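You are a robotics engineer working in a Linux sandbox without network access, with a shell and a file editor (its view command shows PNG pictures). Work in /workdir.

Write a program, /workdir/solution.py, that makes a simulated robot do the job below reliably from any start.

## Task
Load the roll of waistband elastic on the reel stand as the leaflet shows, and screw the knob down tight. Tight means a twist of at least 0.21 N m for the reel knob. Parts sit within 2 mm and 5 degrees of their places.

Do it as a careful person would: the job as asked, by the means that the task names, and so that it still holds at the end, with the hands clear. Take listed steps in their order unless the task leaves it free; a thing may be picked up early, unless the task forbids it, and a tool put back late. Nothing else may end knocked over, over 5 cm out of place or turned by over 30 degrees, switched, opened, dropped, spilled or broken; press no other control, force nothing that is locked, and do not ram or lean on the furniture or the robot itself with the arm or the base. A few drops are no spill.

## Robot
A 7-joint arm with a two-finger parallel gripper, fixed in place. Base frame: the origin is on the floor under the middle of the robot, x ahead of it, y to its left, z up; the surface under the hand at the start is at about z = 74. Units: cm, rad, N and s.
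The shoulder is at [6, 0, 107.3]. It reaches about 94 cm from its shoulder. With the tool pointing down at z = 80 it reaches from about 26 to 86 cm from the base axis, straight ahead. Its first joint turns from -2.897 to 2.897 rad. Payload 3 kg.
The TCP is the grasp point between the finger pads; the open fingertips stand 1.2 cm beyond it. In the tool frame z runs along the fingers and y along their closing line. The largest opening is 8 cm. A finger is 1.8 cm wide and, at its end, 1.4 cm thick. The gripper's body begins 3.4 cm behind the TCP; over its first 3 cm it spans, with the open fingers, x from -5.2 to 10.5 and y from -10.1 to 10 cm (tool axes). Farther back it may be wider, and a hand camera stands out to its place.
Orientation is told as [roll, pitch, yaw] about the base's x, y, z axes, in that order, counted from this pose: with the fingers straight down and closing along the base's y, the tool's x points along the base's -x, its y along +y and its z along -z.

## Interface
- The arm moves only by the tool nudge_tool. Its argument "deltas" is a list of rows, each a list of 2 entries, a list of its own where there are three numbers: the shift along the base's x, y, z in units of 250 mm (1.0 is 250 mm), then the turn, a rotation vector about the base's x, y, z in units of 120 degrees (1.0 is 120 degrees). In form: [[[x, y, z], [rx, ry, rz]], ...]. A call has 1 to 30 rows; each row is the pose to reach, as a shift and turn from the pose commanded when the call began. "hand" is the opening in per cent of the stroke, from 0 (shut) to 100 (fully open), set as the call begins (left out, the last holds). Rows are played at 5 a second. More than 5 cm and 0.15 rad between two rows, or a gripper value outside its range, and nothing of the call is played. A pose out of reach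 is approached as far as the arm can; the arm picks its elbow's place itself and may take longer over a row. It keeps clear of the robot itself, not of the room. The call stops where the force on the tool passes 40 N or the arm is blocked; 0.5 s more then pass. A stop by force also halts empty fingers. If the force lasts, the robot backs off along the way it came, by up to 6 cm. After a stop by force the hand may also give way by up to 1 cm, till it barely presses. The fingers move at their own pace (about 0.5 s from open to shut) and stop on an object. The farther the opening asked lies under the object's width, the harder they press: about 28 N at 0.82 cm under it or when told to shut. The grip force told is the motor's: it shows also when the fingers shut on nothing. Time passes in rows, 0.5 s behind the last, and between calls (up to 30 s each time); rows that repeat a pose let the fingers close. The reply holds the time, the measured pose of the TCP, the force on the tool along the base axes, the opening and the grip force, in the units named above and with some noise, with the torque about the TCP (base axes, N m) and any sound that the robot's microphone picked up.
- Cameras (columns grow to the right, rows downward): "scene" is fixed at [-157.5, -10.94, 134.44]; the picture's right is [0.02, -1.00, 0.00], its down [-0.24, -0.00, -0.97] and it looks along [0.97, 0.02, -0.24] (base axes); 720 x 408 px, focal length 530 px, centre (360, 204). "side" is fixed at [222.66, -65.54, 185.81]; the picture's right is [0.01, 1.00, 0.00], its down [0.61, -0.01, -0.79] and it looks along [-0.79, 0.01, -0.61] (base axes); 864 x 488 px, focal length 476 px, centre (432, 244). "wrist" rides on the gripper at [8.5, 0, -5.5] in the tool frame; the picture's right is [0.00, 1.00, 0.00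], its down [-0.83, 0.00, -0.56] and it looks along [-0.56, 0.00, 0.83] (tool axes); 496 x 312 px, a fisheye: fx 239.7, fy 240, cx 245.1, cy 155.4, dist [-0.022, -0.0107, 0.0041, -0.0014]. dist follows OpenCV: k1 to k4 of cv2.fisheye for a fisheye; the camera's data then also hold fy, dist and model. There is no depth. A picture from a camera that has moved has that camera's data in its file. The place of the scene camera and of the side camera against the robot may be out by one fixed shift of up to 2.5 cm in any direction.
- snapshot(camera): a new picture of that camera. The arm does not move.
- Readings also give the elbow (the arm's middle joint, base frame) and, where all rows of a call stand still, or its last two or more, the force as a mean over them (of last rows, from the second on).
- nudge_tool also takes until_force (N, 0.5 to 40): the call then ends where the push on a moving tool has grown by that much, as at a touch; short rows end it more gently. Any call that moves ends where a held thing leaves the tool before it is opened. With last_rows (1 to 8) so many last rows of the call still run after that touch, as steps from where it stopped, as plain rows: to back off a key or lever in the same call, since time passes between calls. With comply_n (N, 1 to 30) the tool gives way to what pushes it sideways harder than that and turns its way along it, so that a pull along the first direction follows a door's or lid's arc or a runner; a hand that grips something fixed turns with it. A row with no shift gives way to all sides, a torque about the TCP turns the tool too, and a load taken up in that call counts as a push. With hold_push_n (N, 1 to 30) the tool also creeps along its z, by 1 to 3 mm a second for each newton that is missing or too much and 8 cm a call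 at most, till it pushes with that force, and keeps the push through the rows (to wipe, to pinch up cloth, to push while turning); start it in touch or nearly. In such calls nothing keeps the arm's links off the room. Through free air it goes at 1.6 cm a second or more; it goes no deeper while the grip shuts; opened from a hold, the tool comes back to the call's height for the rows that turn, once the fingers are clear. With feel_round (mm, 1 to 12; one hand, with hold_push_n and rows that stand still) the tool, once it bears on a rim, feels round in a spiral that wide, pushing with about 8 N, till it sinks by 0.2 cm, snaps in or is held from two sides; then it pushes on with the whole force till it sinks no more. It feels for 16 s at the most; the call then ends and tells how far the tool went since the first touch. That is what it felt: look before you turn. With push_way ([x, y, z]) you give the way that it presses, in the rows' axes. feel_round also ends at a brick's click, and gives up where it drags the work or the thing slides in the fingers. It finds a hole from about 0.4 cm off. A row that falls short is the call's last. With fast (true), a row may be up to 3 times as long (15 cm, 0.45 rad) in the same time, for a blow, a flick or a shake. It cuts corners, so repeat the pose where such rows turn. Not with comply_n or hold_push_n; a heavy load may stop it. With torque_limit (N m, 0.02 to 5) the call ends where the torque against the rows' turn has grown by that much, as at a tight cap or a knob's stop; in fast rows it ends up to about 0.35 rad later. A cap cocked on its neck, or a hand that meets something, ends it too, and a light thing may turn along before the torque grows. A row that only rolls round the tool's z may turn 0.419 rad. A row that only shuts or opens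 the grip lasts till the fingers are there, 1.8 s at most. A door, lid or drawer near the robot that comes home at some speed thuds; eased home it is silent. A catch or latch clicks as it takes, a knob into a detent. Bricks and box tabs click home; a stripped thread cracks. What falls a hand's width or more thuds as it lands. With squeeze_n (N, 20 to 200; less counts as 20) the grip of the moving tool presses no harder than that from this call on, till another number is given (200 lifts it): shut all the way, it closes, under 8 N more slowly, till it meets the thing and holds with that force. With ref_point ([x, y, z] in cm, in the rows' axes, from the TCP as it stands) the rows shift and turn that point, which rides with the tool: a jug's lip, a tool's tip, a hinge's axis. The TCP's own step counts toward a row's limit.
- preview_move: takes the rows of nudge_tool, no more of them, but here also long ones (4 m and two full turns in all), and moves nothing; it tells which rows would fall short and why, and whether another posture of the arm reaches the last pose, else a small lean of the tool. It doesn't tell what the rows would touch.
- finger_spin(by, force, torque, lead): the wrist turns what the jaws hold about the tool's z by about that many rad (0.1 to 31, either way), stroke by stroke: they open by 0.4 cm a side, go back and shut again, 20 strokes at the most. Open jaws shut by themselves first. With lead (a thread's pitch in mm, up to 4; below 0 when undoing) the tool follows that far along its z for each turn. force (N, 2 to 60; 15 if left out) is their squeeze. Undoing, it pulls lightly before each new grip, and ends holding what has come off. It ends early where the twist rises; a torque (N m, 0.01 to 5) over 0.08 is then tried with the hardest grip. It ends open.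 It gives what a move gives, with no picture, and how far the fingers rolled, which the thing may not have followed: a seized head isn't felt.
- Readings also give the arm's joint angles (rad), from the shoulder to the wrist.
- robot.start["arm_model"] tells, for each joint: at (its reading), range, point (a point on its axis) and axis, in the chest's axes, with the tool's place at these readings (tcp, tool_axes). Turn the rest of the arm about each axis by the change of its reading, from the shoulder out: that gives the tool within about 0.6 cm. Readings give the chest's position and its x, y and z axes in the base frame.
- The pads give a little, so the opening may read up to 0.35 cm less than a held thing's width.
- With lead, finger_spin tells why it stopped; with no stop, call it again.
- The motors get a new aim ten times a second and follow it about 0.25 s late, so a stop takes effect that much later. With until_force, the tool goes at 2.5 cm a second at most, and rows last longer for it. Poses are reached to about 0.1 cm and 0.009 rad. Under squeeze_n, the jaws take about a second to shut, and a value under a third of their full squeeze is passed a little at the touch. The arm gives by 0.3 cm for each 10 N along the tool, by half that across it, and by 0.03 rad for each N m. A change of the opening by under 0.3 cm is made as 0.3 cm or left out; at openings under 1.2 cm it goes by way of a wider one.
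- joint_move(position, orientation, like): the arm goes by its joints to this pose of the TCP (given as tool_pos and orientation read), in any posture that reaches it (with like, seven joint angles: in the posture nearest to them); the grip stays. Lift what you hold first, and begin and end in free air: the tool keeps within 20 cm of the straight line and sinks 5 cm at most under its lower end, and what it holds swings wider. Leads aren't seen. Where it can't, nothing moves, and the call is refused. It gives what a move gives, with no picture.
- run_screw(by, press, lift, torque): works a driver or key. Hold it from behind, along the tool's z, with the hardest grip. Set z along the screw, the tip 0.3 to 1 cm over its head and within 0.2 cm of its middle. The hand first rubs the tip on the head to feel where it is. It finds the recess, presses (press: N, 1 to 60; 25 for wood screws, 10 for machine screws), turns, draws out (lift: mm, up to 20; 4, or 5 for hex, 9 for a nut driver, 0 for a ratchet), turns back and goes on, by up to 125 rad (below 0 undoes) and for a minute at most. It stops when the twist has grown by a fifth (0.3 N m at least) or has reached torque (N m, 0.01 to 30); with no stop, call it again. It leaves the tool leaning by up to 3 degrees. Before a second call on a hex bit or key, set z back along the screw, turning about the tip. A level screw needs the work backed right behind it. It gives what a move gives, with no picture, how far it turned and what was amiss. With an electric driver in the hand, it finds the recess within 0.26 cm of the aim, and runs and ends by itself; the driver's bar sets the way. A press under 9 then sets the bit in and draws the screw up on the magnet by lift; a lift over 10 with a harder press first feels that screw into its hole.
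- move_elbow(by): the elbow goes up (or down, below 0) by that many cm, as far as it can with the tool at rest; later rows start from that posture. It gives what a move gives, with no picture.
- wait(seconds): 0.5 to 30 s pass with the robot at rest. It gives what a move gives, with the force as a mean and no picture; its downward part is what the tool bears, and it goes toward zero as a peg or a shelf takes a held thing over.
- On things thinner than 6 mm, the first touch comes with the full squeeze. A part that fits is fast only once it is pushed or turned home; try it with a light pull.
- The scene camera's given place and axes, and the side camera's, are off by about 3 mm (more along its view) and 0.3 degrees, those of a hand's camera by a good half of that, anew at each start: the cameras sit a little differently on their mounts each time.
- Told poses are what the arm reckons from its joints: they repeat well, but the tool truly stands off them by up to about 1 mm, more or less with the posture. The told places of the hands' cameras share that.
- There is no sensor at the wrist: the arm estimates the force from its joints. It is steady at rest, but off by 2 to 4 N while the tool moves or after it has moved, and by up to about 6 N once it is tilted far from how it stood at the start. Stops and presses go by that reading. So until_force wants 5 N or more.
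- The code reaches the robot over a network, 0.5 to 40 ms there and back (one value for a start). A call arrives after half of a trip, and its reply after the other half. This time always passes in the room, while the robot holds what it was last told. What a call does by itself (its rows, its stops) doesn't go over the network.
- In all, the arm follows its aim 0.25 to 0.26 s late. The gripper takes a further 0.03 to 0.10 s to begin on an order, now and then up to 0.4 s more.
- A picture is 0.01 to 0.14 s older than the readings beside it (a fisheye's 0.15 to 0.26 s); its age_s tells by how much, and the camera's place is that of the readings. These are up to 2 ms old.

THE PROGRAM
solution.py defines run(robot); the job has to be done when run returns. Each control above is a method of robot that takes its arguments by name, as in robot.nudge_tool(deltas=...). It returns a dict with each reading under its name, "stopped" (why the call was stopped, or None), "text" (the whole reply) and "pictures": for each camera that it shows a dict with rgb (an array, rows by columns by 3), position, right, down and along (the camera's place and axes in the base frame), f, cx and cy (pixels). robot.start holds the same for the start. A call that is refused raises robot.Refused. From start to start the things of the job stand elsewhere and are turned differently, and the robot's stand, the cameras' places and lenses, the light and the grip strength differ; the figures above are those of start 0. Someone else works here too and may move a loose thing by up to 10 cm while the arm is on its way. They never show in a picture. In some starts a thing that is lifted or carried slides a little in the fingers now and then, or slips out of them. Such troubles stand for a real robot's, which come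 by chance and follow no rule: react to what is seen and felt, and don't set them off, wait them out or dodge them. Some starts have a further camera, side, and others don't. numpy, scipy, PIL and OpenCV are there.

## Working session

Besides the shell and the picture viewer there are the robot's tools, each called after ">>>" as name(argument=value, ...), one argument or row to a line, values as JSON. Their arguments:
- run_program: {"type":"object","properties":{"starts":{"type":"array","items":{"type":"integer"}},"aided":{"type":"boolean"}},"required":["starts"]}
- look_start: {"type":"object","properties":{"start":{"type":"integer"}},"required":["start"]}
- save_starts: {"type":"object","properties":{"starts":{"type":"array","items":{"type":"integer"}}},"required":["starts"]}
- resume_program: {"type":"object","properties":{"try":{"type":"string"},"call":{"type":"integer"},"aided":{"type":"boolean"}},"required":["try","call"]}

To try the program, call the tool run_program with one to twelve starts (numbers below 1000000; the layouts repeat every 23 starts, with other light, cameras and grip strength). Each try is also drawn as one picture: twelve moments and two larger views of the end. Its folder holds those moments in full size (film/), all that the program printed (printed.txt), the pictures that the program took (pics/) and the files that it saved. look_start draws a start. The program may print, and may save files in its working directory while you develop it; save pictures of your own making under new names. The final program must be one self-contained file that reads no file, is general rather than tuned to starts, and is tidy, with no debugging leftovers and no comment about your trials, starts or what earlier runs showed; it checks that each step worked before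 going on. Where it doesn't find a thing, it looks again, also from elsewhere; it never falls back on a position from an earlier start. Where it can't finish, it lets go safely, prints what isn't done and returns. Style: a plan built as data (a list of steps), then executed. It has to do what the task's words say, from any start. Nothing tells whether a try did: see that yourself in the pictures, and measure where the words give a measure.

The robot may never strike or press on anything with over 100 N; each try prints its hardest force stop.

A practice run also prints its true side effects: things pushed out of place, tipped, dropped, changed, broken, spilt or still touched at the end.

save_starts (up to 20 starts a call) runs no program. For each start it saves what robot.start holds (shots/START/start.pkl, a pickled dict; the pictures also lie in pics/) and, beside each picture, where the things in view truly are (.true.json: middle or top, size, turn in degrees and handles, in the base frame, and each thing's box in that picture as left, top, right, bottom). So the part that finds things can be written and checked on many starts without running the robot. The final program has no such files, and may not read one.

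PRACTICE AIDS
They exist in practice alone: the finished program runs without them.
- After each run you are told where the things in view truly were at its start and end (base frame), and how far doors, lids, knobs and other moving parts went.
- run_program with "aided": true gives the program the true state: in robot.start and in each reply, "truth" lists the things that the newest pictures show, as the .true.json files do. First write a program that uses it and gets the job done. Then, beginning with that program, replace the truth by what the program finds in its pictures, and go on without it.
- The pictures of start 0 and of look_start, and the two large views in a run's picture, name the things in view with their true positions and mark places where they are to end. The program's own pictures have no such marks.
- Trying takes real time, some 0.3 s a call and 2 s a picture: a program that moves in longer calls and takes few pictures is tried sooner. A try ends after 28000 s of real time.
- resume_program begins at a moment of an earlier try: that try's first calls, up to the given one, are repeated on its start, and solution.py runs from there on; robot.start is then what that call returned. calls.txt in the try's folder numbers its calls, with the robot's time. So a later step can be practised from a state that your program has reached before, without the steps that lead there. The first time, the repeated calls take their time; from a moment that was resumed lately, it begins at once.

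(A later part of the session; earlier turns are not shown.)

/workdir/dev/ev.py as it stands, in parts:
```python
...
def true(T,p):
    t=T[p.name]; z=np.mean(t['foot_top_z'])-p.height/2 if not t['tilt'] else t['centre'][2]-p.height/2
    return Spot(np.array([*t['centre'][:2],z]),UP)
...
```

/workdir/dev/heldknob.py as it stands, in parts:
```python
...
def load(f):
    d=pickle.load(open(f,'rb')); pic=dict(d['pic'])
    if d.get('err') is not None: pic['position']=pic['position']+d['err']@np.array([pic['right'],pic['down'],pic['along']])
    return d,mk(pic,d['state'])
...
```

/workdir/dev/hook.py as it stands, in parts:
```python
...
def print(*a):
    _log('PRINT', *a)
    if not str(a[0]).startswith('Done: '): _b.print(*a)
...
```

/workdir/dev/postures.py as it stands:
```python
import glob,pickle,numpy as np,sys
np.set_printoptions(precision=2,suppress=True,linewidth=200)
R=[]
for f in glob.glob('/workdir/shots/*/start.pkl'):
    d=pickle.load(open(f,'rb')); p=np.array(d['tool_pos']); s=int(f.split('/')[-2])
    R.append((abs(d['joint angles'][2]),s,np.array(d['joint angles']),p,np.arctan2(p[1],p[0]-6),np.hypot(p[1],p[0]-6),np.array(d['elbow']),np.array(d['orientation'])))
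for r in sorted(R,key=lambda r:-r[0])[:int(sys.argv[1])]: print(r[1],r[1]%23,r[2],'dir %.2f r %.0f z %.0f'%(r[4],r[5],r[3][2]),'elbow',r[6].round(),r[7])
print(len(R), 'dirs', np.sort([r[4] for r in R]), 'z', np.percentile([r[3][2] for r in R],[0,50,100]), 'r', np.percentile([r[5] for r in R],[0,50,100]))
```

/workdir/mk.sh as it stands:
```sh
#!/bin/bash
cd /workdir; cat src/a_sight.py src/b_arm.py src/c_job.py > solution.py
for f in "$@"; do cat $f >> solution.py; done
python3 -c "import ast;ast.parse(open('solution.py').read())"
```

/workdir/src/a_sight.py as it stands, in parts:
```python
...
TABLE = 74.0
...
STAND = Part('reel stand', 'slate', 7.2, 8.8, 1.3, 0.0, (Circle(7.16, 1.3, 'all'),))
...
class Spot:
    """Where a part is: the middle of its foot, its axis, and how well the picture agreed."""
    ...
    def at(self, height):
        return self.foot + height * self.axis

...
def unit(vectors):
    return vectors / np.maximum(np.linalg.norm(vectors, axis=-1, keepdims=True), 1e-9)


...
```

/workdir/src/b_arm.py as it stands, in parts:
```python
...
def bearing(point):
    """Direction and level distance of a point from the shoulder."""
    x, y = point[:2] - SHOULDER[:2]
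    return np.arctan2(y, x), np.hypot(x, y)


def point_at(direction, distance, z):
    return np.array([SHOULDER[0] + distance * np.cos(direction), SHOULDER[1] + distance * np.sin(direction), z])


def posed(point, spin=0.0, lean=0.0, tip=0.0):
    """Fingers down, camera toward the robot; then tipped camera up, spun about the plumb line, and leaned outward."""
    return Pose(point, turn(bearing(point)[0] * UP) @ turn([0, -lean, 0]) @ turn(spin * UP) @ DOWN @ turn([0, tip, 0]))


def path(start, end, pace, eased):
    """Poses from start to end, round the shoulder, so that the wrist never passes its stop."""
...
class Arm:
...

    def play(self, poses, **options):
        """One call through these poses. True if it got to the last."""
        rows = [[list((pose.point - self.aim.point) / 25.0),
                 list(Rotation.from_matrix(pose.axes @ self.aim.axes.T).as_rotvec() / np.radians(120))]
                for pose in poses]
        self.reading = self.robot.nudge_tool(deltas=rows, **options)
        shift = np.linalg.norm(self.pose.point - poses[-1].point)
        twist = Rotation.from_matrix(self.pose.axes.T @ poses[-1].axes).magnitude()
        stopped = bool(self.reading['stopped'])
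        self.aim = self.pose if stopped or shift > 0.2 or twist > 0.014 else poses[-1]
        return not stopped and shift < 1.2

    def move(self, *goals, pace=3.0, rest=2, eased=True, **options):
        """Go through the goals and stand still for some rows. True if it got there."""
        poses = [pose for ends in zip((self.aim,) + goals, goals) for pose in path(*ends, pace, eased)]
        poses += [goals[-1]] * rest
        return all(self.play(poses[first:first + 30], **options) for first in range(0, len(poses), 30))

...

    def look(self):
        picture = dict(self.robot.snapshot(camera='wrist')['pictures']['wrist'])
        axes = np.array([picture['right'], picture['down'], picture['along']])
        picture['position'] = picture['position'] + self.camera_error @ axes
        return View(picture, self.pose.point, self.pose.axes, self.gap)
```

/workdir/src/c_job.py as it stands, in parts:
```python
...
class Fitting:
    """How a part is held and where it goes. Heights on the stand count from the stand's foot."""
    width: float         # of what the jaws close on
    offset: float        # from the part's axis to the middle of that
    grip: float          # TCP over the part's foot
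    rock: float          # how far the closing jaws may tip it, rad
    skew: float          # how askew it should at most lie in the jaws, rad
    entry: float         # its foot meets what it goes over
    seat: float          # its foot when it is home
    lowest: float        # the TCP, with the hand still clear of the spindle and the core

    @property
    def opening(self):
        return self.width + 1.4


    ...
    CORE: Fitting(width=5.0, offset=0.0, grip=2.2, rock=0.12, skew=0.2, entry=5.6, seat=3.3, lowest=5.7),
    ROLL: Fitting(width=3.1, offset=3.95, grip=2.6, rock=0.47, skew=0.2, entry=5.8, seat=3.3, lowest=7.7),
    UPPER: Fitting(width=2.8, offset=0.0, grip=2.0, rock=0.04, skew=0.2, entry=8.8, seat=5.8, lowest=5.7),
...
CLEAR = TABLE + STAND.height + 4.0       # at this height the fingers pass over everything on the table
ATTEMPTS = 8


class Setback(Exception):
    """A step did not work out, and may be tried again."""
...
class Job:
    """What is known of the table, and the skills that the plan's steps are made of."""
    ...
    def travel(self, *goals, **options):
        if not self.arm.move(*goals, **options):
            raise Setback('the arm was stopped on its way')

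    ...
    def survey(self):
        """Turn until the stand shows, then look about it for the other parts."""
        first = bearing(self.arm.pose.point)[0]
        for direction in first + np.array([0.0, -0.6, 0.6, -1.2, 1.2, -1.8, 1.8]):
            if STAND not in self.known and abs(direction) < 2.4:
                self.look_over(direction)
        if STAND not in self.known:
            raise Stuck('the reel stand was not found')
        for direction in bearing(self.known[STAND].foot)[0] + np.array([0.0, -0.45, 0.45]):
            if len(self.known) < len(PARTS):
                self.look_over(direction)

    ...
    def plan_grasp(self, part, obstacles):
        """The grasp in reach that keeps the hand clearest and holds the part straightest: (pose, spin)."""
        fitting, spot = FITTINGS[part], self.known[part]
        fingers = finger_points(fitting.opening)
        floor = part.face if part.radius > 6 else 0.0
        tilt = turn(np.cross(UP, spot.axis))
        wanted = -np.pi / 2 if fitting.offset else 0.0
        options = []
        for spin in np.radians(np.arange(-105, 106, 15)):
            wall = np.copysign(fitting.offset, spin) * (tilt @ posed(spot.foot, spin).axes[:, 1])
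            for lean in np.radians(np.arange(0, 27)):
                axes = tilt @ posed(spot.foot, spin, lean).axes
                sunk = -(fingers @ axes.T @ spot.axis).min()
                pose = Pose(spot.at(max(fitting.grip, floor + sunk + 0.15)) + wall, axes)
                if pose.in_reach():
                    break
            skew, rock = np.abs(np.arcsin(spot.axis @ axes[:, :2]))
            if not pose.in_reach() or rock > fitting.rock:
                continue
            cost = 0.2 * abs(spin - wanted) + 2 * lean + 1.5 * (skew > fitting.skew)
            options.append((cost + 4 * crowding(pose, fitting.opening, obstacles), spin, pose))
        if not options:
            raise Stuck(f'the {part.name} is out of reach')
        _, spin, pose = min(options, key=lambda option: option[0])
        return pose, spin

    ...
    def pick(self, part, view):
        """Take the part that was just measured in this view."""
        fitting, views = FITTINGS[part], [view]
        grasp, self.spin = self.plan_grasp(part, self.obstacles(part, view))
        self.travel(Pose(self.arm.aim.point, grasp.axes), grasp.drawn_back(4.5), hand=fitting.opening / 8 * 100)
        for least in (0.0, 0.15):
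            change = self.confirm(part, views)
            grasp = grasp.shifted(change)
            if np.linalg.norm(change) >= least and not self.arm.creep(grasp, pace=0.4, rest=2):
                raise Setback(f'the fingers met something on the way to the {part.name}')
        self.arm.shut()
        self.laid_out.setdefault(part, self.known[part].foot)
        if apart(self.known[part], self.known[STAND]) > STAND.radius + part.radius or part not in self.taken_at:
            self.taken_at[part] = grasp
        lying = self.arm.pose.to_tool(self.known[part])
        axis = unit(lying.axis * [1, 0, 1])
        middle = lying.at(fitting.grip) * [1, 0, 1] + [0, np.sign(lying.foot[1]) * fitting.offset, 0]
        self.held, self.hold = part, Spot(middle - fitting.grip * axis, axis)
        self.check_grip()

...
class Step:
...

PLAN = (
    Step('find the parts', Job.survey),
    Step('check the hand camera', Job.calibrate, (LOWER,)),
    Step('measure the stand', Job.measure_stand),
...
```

```bash
cd /workdir && cp -r src src_bak_027 && python3 - <<'E'
import re
p='src/b_arm.py'; s=open(p).read()
s=s.replace('''    def play(self, poses, **options):
        """One call through these poses. True if it got to the last."""
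        rows = [[list((pose.point - self.aim.point) / 25.0),
                 list(Rotation.from_matrix(pose.axes @ self.aim.axes.T).as_rotvec() / np.radians(120))]
                for pose in poses]
        self.reading = self.robot.nudge_tool(deltas=rows, **options)
''','''    def rows(self, poses):
        return [[list((pose.point - self.aim.point) / 25.0),
                 list(Rotation.from_matrix(pose.axes @ self.aim.axes.T).as_rotvec() / np.radians(120))]
                for pose in poses]

    def meets_body(self, goal):
        """Whether the robot's own body bars the direct way to the goal."""
        rows = self.rows(path(self.aim, goal, 6.0, False)[:30])
        return "robot's body" in self.robot.preview_move(deltas=rows)['text']

    def play(self, poses, **options):
        """One call through these poses. True if it got to the last."""
        self.reading = self.robot.nudge_tool(deltas=self.rows(poses), **options)
''')
open(p,'w').write(s)
p='src/c_job.py'; s=open(p).read()
s=s.replace('''ATTEMPTS = 8
''','''ATTEMPTS = 8
ROUND_THE_MAST = ((2.6, 46.0, 118.0, -1.57), (3.1, 40.0, 122.0, -1.57), (3.1, 26.0, 122.0, -1.57),
                  (3.1, 14.0, 122.0, 0.0), (1.5, 14.0, 122.0, 0.0))      # direction, distance, height and spin
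''')
s=s.replace('''    def look(self):
        """A picture, less what the held part hides."""''','''    def come_forward(self):
        """Bring the hand before the robot. A forearm that is caught at the robot's mast is first drawn in past it."""
        ahead = posed(point_at(np.clip(bearing(self.arm.aim.point)[0], -1.2, 1.2), 49.0, TABLE + 38.0))
        if self.arm.meets_body(ahead):
            self.arm.move(*[posed(point_at(*place), spin) for *place, spin in ROUND_THE_MAST], rest=0)
        self.travel(ahead, hand=100)

    def look(self):
        """A picture, less what the held part hides."""''')
s=s.replace("if STAND not in self.known and abs(direction) < 2.4:","if STAND not in self.known and abs(direction) < 1.9:")
s=s.replace("""PLAN = (
""","""PLAN = (
    Step('bring the hand forward', Job.come_forward),
""")
open(p,'w').write(s)
E
python3 dev/postures.py 12 | cut -c1-160
python3 - <<'E'
import glob,json,numpy as np
B={}
for f in glob.glob('/workdir/shots/*/pics/000_*.true.json'):
    s=int(f.split('/')[3])
    d=json.load(open(f))
    d=d if isinstance(d,list) else d.get('things',d)
    for t in d:
        if t['name'] in('reel stand','lower flange','upper flange','reel knob','reel core','elastic roll'):
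            c=t.get('centre') or t.get('middle'); B.setdefault(s%23,[]).append((np.arctan2(c[1],c[0]-6),np.hypot(c[1],c[0]-6),t['name']))
for k in sorted(B):
    a=np.array([b[:2] for b in B[k]]); st=np.array([b[:2] for b in B[k] if b[2]=='reel stand'])
    print(k,'dir %.2f..%.2f r %.0f..%.0f'%(a[:,0].min(),a[:,0].max(),a[:,1].min(),a[:,1].max()),'stand %.2f..%.2f r %.0f..%.0f'%(st[:,0].min(),st[:,0].max(),st[:,1].min(),st[:,1].max()))
E
```

```text
1 1 [ 0.33 -1.21  1.21  2.06  1.08  1.7   1.32] dir 2.08 r 51 z 109 elbow [-24.  -2. 121.] [0. 0. 0.]
10 10 [ 0.29 -1.2   1.17  2.03  1.06  1.74  1.28] dir 2.04 r 51 z 111 elbow [-23.  -1. 122.] [0. 0. 0.]
28 5 [ 0.12 -0.52 -0.96  2.4  -0.47  1.11 -0.56] dir -0.93 r 45 z 106 elbow [ -5.  -8. 137.] [0. 0. 0.]
19 19 [ 0.41 -0.31 -0.95  2.44 -0.32  0.91 -0.33] dir -0.57 r 46 z 101 elbow [  4.  -8. 139.] [0. 0. 0.]
0 0 [ 0.96 -0.76  0.91  2.36  0.59  1.35  1.57] dir 2.08 r 42 z 111 elbow [-10. -11. 134.] [ 0. -0.  0.]
1022 10 [ 1.21 -0.57  0.87  2.35  0.46  1.22  1.82] dir 2.20 r 44 z 110 elbow [ -4. -10. 137.] [0. 0. 0.]
2014 13 [ 0.14 -0.48 -0.85  2.43 -0.41  1.07 -0.45] dir -0.77 r 44 z 105 elbow [ -3.  -8. 138.] [-0.  0.  0.]
5 5 [ 0.21 -0.47 -0.82  2.38 -0.37  1.13 -0.39] dir -0.69 r 44 z 108 elbow [ -2.  -8. 138.] [0. 0. 0.]
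30 7 [ 1.08 -0.43  0.66  2.54  0.32  0.97  1.51] dir 1.76 r 42 z 103 elbow [ -2.  -4. 139.] [0. 0. 0.]
2007 6 [ 1.02 -0.45  0.61  2.51  0.29  1.03  1.42] dir 1.66 r 42 z 105 elbow [ -2.  -4. 139.] [0. 0. 0.]
14 14 [-0.3  -0.58 -0.48  2.54 -0.28  1.14 -0.59] dir -0.84 r 38 z 108 elbow [ -6.  -0. 138.] [0. 0. 0.]
9 9 [ 1.16 -0.52  0.41  2.51  0.22  1.12  1.42] dir 1.61 r 40 z 108 elbow [ -1.  -7. 139.] [0. 0. 0.]
61 dirs [-1.43 -1.18 -0.94 -0.93 -0.84 -0.84 -0.83 -0.79 -0.77 -0.69 -0.57 -0.57 -0.56 -0.47 -0.44 -0.4  -0.37 -0.31 -0.23 -0.17 -0.14 -0.13 -0.06 -0.06 -0.03 -
  0.15  0.17  0.19  0.22  0.23  0.28  0.39  0.39  0.47  0.56  0.72  0.75  0.84  0.86  0.93  1.17  1.37  1.39  1.45  1.61  1.62  1.66  1.68  1.76  2.04  2.08  2.
0 dir 0.99..1.71 r 57..81 stand 1.30..1.30 r 68..68
1 dir 1.01..1.71 r 61..88 stand 1.31..1.31 r 72..72
2 dir -0.73..-0.06 r 54..86 stand -0.41..-0.41 r 63..63
3 dir -0.78..0.08 r 47..79 stand -0.42..-0.42 r 58..58
4 dir -0.88..-0.10 r 46..88 stand -0.51..-0.51 r 66..66
5 dir -0.80..-0.06 r 44..79 stand -0.40..-0.40 r 63..63
6 dir 0.88..1.52 r 60..88 stand 1.23..1.23 r 72..72
7 dir 0.93..1.52 r 57..88 stand 1.25..1.25 r 68..68
8 dir -0.90..-0.22 r 51..85 stand -0.55..-0.55 r 67..67
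9 dir 1.00..1.72 r 57..87 stand 1.29..1.29 r 64..64
10 dir 0.98..1.63 r 62..87 stand 1.34..1.34 r 77..77
11 dir -0.88..-0.15 r 46..88 stand -0.55..-0.55 r 68..68
12 dir -0.81..-0.03 r 47..85 stand -0.47..-0.47 r 63..63
13 dir -0.91..-0.29 r 52..89 stand -0.60..-0.60 r 71..71
14 dir -0.93..-0.29 r 49..86 stand -0.61..-0.60 r 69..69
15 dir -0.79..-0.12 r 46..87 stand -0.56..-0.56 r 62..62
16 dir -0.75..0.19 r 46..79 stand -0.34..-0.34 r 61..61
17 dir -0.85..-0.08 r 45..81 stand -0.49..-0.49 r 63..63
18 dir -0.89..-0.09 r 46..84 stand -0.53..-0.53 r 68..68
19 dir -0.80..0.07 r 45..75 stand -0.46..-0.46 r 58..58
20 dir -0.80..0.08 r 45..82 stand -0.42..-0.42 r 59..59
21 dir -0.70..0.07 r 45..79 stand -0.46..-0.46 r 60..60
22 dir -0.74..0.15 r 46..76 stand -0.35..-0.35 r 60..60
```

```bash
cd /workdir && python3 - <<'E'
p='src/c_job.py'; s=open(p).read()
s=s.replace('''    lowest: float        # the TCP, with the hand still clear of the spindle and the core
''','''    lowest: float        # the TCP, with the hand still clear of the spindle and the core
    lean: float = 0.0    # of the hand at least, so that a finger inside the part stays off the spindle, rad
''')
s=s.replace("entry=5.8, seat=3.3, lowest=7.7),","entry=5.8, seat=3.3, lowest=7.7, lean=0.21),")
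s=s.replace("            for lean in np.radians(np.arange(0, 27)):\n                axes = tilt","            for lean in np.arange(fitting.lean, 0.46, 0.015):\n                axes = tilt")
s=s.replace('''        axis = unit(lying.axis * [1, 0, 1])
        middle = lying.at(fitting.grip) * [1, 0, 1] + [0, np.sign(lying.foot[1]) * fitting.offset, 0]
        self.held, self.hold = part, Spot(middle - fitting.grip * axis, axis)
''','''        kept = [1, bool(fitting.offset), 1]      # the jaws centre and square up what they take across its middle
        axis = unit(lying.axis * kept)
        self.held, self.hold = part, Spot(lying.at(fitting.grip) * kept - fitting.grip * axis, axis)
''')
open(p,'w').write(s)
E
./mk.sh dev/hook.py
```

```text
(no output)
```

>>> run_program(
  starts=[0,1,10,1022,1021,1008,1009,1015,1024,2007,2014,28],
  aided=true,
)

```text
start 0: the program ran to its end; ended at 432 s after 131 calls; force stops 0; side effects: none; picture: runs/029_start0/film.png
truly, at the start (base frame, cm): reel stand middle [23.8, 65.2, 78.4], turned -11.0 degrees; lower flange middle [-2.0, 56.4, 76.1], turned -128.0 degrees; reel core middle [38.5, 61.2, 76.0], turned 166.0 degrees; elastic roll middle [40.8, 73.5, 76.0], turned -87.0 degrees; upper flange middle [4.5, 75.5, 75.8], turned 0.0 degrees; reel knob middle [47.0, 63.1, 75.8], turned -144.0 degrees
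truly, at the end (base frame, cm): reel stand middle [23.8, 65.1, 78.4], turned -13.0 degrees; lower flange middle [23.8, 65.1, 78.3], turned -154.0 degrees; reel core middle [23.8, 65.1, 78.5], turned 176.0 degrees; elastic roll middle [23.8, 65.1, 78.5], turned -77.0 degrees; upper flange middle [23.7, 65.1, 80.8], turned -19.0 degrees; reel knob middle [23.8, 65.1, 82.9], turned -160.0 degrees; flange board middle [4.5, 67.5, 74.4], turned 0.0 degrees; elastic board middle [44.8, 67.7, 74.4], turned 5.0 degrees
Trying again: the fingers met something on the way to the elastic roll.

start 1: the program ran to its end; ended at 375 s after 146 calls; force stops 0; side effects: none; picture: runs/029_start1/film.png
truly, at the start (base frame, cm): reel stand middle [24.4, 69.8, 78.4], turned 0.0 degrees; lower flange middle [-2.5, 60.8, 76.1], turned 42.0 degrees; reel core middle [39.3, 67.0, 76.0], turned 121.0 degrees; elastic roll middle [41.2, 80.5, 76.0], turned 25.0 degrees; upper flange middle [4.5, 80.5, 75.8], turned 0.0 degrees; reel knob middle [47.6, 65.9, 75.8], turned -177.0 degrees
truly, at the end (base frame, cm): reel stand middle [24.4, 69.8, 78.4], turned 0.0 degrees; lower flange middle [24.4, 69.8, 78.3], turned 20.0 degrees; reel core middle [24.4, 69.8, 78.5], turned 130.0 degrees; elastic roll middle [24.4, 69.9, 78.5], turned 35.0 degrees; upper flange middle [24.4, 69.8, 80.8], turned -16.0 degrees; reel knob middle [24.4, 69.8, 82.9], turned 173.0 degrees; flange board middle [4.5, 72.5, 74.4], turned 0.0 degrees; elastic board middle [44.5, 71.0, 74.4], turned 0.0 degrees

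start 10: the program ran to its end; ended at 339 s after 131 calls; force stops 0; side effects: none; picture: runs/029_start10/film.png
truly, at the start (base frame, cm): reel stand middle [23.4, 74.8, 78.4], turned -10.0 degrees; lower flange middle [2.5, 61.8, 76.1], turned 145.0 degrees; reel core middle [38.6, 63.4, 76.0], turned 165.0 degrees; elastic roll middle [50.6, 74.5, 76.0], turned -27.0 degrees; upper flange middle [3.5, 80.5, 75.8], turned 1.0 degrees; reel knob middle [49.0, 63.5, 75.8], turned 0.0 degrees
truly, at the end (base frame, cm): reel stand middle [23.4, 74.8, 78.4], turned -10.0 degrees; lower flange middle [23.4, 74.9, 78.3], turned 128.0 degrees; reel core middle [23.4, 74.9, 78.5], turned 179.0 degrees; elastic roll middle [23.4, 74.9, 78.5], turned -9.0 degrees; upper flange middle [23.4, 74.9, 80.8], turned -15.0 degrees; reel knob middle [23.4, 74.8, 82.9], turned -5.0 degrees; flange board middle [3.6, 72.5, 74.4], turned 1.0 degrees; elastic board middle [44.5, 71.0, 74.4], turned 0.0 degrees

start 1022: the program ran to its end; ended at 212 s after 121 calls; force stops 2, the hardest at 49 N; side effects: none; picture: runs/029_start1022/film.png
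truly, at the start (base frame, cm): reel stand middle [23.4, 74.8, 78.4], turned -10.0 degrees; lower flange middle [2.5, 61.8, 76.1], turned 145.0 degrees; reel core middle [38.6, 63.4, 76.0], turned 165.0 degrees; elastic roll middle [50.6, 74.5, 76.0], turned -27.0 degrees; upper flange middle [3.5, 80.5, 75.8], turned 1.0 degrees; reel knob middle [49.0, 63.5, 75.8], turned 0.0 degrees
truly, at the end (base frame, cm): reel stand middle [49.1, 63.7, 79.2], turned -24.0 degrees; lower flange middle [49.1, 63.7, 79.1], turned 114.0 degrees; reel core middle [49.1, 63.6, 79.3], turned 167.0 degrees; elastic roll middle [49.0, 63.6, 79.3], turned -23.0 degrees; upper flange middle [49.1, 63.7, 81.6], turned -27.0 degrees; reel knob middle [49.1, 63.7, 84.5], turned 13.0 degrees; elastic board middle [44.5, 71.0, 74.4], turned 0.0 degrees
Trying again: the stand does not show past the held part.
Stopped: the reel knob could not be set down. Not done: screw the knob down tight; take the hand clear and check the reel.

start 1021: the program ran to its end; ended at 335 s after 117 calls; force stops 0; side effects: none; picture: runs/029_start1021/film.png
truly, at the start (base frame, cm): reel stand middle [24.0, 61.3, 78.4], turned -168.0 degrees; lower flange middle [-2.2, 56.2, 76.1], turned 68.0 degrees; reel core middle [40.8, 60.4, 76.0], turned -4.0 degrees; elastic roll middle [53.1, 73.3, 76.0], turned -6.0 degrees; upper flange middle [4.5, 75.5, 75.8], turned 0.0 degrees; reel knob middle [40.7, 68.1, 75.8], turned -10.0 degrees; flange board middle [4.5, 67.5, 74.4], turned 0.0 degrees
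truly, at the end (base frame, cm): reel stand middle [24.0, 61.3, 78.4], turned -168.0 degrees; lower flange middle [24.0, 61.3, 78.3], turned 43.0 degrees; reel core middle [24.0, 61.3, 78.5], turned 9.0 degrees; elastic roll middle [24.1, 61.2, 78.5], turned 10.0 degrees; upper flange middle [24.0, 61.3, 80.8], turned -17.0 degrees; reel knob middle [24.0, 61.3, 82.9], turned -72.0 degrees; flange board middle [4.5, 67.5, 74.4], turned 0.0 degrees; elastic board middle [44.8, 67.7, 74.4], turned -4.0 degrees

start 1008: the program ran to its end; ended at 345 s after 116 calls; force stops 0; side effects: none; picture: runs/029_start1008/film.png
truly, at the start (base frame, cm): reel stand middle [58.3, -25.6, 78.4], turned -91.0 degrees; lower flange middle [50.4, -5.6, 76.1], turned 17.0 degrees; reel core middle [53.5, -41.0, 76.0], turned -90.0 degrees; elastic roll middle [67.9, -42.2, 76.0], turned 74.0 degrees; upper flange middle [70.9, 4.5, 75.8], turned -84.0 degrees; reel knob middle [53.5, -49.0, 75.8], turned -90.0 degrees
truly, at the end (base frame, cm): reel stand middle [58.3, -25.6, 78.4], turned -92.0 degrees; lower flange middle [58.3, -25.6, 78.3], turned -3.0 degrees; reel core middle [58.2, -25.6, 78.5], turned -76.0 degrees; elastic roll middle [58.2, -25.6, 78.5], turned 82.0 degrees; upper flange middle [58.2, -25.6, 80.8], turned -115.0 degrees; reel knob middle [58.3, -25.6, 82.9], turned -108.0 degrees; flange board middle [62.5, -4.5, 74.4], turned -90.0 degrees; elastic board middle [61.0, -44.5, 74.4], turned -90.0 degrees; leaflet middle [89.5, -24.5, 87.3], turned -90.0 degrees

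start 1009: the program ran to its end; ended at 352 s after 127 calls; force stops 0; side effects: none; picture: runs/029_start1009/film.png
truly, at the start (base frame, cm): reel stand middle [60.3, -24.1, 78.4], turned -83.0 degrees; lower flange middle [50.5, 3.7, 76.1], turned -19.0 degrees; reel core middle [53.5, -41.0, 76.0], turned -90.0 degrees; elastic roll middle [69.5, -51.2, 76.0], turned -175.0 degrees; upper flange middle [70.5, -4.5, 75.8], turned -90.0 degrees; reel knob middle [53.5, -49.0, 75.8], turned -90.0 degrees; elastic board middle [61.0, -44.5, 74.4], turned -90.0 degrees
truly, at the end (base frame, cm): reel stand middle [60.4, -24.1, 78.4], turned -83.0 degrees; lower flange middle [60.4, -24.1, 78.3], turned -47.0 degrees; reel core middle [60.3, -24.1, 78.5], turned -74.0 degrees; elastic roll middle [60.4, -24.2, 78.5], turned -158.0 degrees; upper flange middle [60.3, -24.1, 80.8], turned -110.0 degrees; reel knob middle [60.4, -24.1, 82.9], turned -114.0 degrees; flange board middle [62.5, -4.5, 74.4], turned -90.0 degrees; elastic board middle [61.0, -44.5, 74.4], turned -90.0 degrees; leaflet middle [89.5, -24.5, 87.3], turned -90.0 degrees

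start 1015: the program ran to its end; ended at 355 s after 135 calls; force stops 0; side effects: none; picture: runs/029_start1015/film.png
truly, at the start (base frame, cm): reel stand middle [58.6, -23.5, 78.4], turned -97.0 degrees; lower flange middle [52.5, 3.9, 76.1], turned -94.0 degrees; reel core middle [54.8, -38.4, 76.0], turned 67.0 degrees; elastic roll middle [66.1, -51.3, 76.0], turned -72.0 degrees; upper flange middle [70.5, -4.5, 75.8], turned -90.0 degrees; reel knob middle [53.0, -46.8, 75.8], turned -93.0 degrees; flange board middle [62.5, -4.5, 74.4], turned -90.0 degrees
truly, at the end (base frame, cm): reel stand middle [58.6, -23.5, 78.4], turned -97.0 degrees; lower flange middle [58.6, -23.5, 78.3], turned -123.0 degrees; reel core middle [58.6, -23.5, 78.5], turned 81.0 degrees; elastic roll middle [58.6, -23.5, 78.5], turned -56.0 degrees; upper flange middle [58.5, -23.5, 80.8], turned -110.0 degrees; reel knob middle [58.6, -23.5, 82.9], turned -131.0 degrees; flange board middle [62.5, -4.5, 74.4], turned -90.0 degrees; elastic board middle [60.5, -44.1, 74.4], turned -93.0 degrees; leaflet middle [87.7, -36.5, 87.3], turned -88.0 degrees
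Trying again: the upper flange is not in the jaws.

start 1024: the program ran to its end; ended at 337 s after 125 calls; force stops 0; side effects: none; picture: runs/029_start1024/film.png
truly, at the start (base frame, cm): reel stand middle [62.5, -28.5, 78.4], turned -83.0 degrees; lower flange middle [53.1, -1.4, 76.1], turned -80.0 degrees; reel core middle [53.2, -43.1, 76.0], turned 79.0 degrees; elastic roll middle [68.4, -57.3, 76.0], turned 97.0 degrees; upper flange middle [70.5, -9.5, 75.8], turned -90.0 degrees; reel knob middle [56.7, -53.3, 75.8], turned -54.0 degrees; flange board middle [62.5, -9.5, 74.4], turned -90.0 degrees
truly, at the end (base frame, cm): reel stand middle [62.5, -28.6, 78.4], turned -83.0 degrees; lower flange middle [62.6, -28.6, 78.3], turned -104.0 degrees; reel core middle [62.5, -28.6, 78.5], turned 97.0 degrees; elastic roll middle [62.5, -28.6, 78.5], turned 112.0 degrees; upper flange middle [62.5, -28.6, 80.8], turned -109.0 degrees; reel knob middle [62.5, -28.6, 82.9], turned -52.0 degrees; flange board middle [62.5, -9.5, 74.4], turned -90.0 degrees; elastic board middle [61.0, -49.5, 74.4], turned -90.0 degrees; leaflet middle [89.5, -29.5, 87.3], turned -90.0 degrees

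start 2007: the program ran to its end; ended at 329 s after 116 calls; force stops 0; side effects: none; picture: runs/029_start2007/film.png
truly, at the start (base frame, cm): reel stand middle [30.0, 67.7, 78.4], turned -11.0 degrees; lower flange middle [9.5, 59.5, 76.1], turned 0.0 degrees; reel core middle [46.0, 59.7, 76.0], turned -49.0 degrees; elastic roll middle [57.0, 71.6, 76.0], turned 168.0 degrees; upper flange middle [9.5, 75.5, 75.8], turned 0.0 degrees; reel knob middle [54.0, 58.5, 75.8], turned 0.0 degrees; flange board middle [9.5, 67.5, 74.4], turned 0.0 degrees
truly, at the end (base frame, cm): reel stand middle [30.0, 67.7, 78.4], turned -11.0 degrees; lower flange middle [30.0, 67.7, 78.3], turned -16.0 degrees; reel core middle [30.1, 67.6, 78.5], turned -34.0 degrees; elastic roll middle [30.0, 67.6, 78.5], turned -176.0 degrees; upper flange middle [30.0, 67.7, 80.8], turned -16.0 degrees; reel knob middle [30.0, 67.7, 82.9], turned -7.0 degrees; flange board middle [9.5, 67.5, 74.4], turned 0.0 degrees; elastic board middle [49.5, 66.0, 74.4], turned 0.0 degrees
truly, parts that move: pink gift box right side turns from 90 (shut) to 0 (open) degrees: 0 at the start, 0 to 0 on the way, 0 at the end

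start 2014: the program ran to its end; ended at 340 s after 126 calls; force stops 0; side effects: none; picture: runs/029_start2014/film.png
truly, at the start (base frame, cm): reel stand middle [64.8, -40.4, 78.4], turned -168.0 degrees; lower flange middle [54.5, -19.5, 76.1], turned -90.0 degrees; reel core middle [53.8, -55.6, 76.0], turned -90.0 degrees; elastic roll middle [70.4, -61.2, 76.0], turned -58.0 degrees; upper flange middle [70.5, -19.5, 75.8], turned -90.0 degrees; reel knob middle [55.3, -63.7, 75.8], turned -53.0 degrees; flange board middle [62.5, -19.5, 74.4], turned -90.0 degrees
truly, at the end (base frame, cm): reel stand middle [64.8, -40.4, 78.4], turned -168.0 degrees; lower flange middle [64.8, -40.4, 78.3], turned -108.0 degrees; reel core middle [64.7, -40.4, 78.5], turned -76.0 degrees; elastic roll middle [64.6, -40.5, 78.5], turned -51.0 degrees; upper flange middle [64.7, -40.5, 80.8], turned -109.0 degrees; reel knob middle [64.8, -40.4, 82.9], turned -59.0 degrees; flange board middle [62.5, -19.5, 74.4], turned -90.0 degrees; elastic board middle [61.2, -59.2, 74.4], turned -90.0 degrees; leaflet middle [89.5, -39.5, 87.3], turned -90.0 degrees
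Trying again: the upper flange is not in the jaws.

start 28: the program ran to its end; ended at 350 s after 120 calls; force stops 0; side effects: none; picture: runs/029_start28/film.png
truly, at the start (base frame, cm): reel stand middle [63.7, -24.6, 78.4], turned -84.0 degrees; lower flange middle [50.4, -2.8, 76.1], turned -72.0 degrees; reel core middle [53.5, -41.0, 76.0], turned -90.0 degrees; elastic roll middle [69.5, -46.6, 76.0], turned -68.0 degrees; upper flange middle [70.5, -4.5, 75.8], turned -90.0 degrees; reel knob middle [53.5, -49.0, 75.8], turned -90.0 degrees; elastic board middle [61.0, -44.5, 74.4], turned -90.0 degrees
truly, at the end (base frame, cm): reel stand middle [63.7, -24.6, 78.4], turned -86.0 degrees; lower flange middle [63.7, -24.6, 78.3], turned -93.0 degrees; reel core middle [63.7, -24.6, 78.5], turned -74.0 degrees; elastic roll middle [63.6, -24.7, 78.5], turned -57.0 degrees; upper flange middle [63.6, -24.6, 80.8], turned -111.0 degrees; reel knob middle [63.7, -24.6, 82.9], turned -106.0 degrees; flange board middle [62.5, -4.5, 74.4], turned -90.0 degrees; elastic board middle [61.0, -44.5, 74.4], turned -90.0 degrees; leaflet middle [89.5, -24.5, 87.3], turned -90.0 degrees
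```

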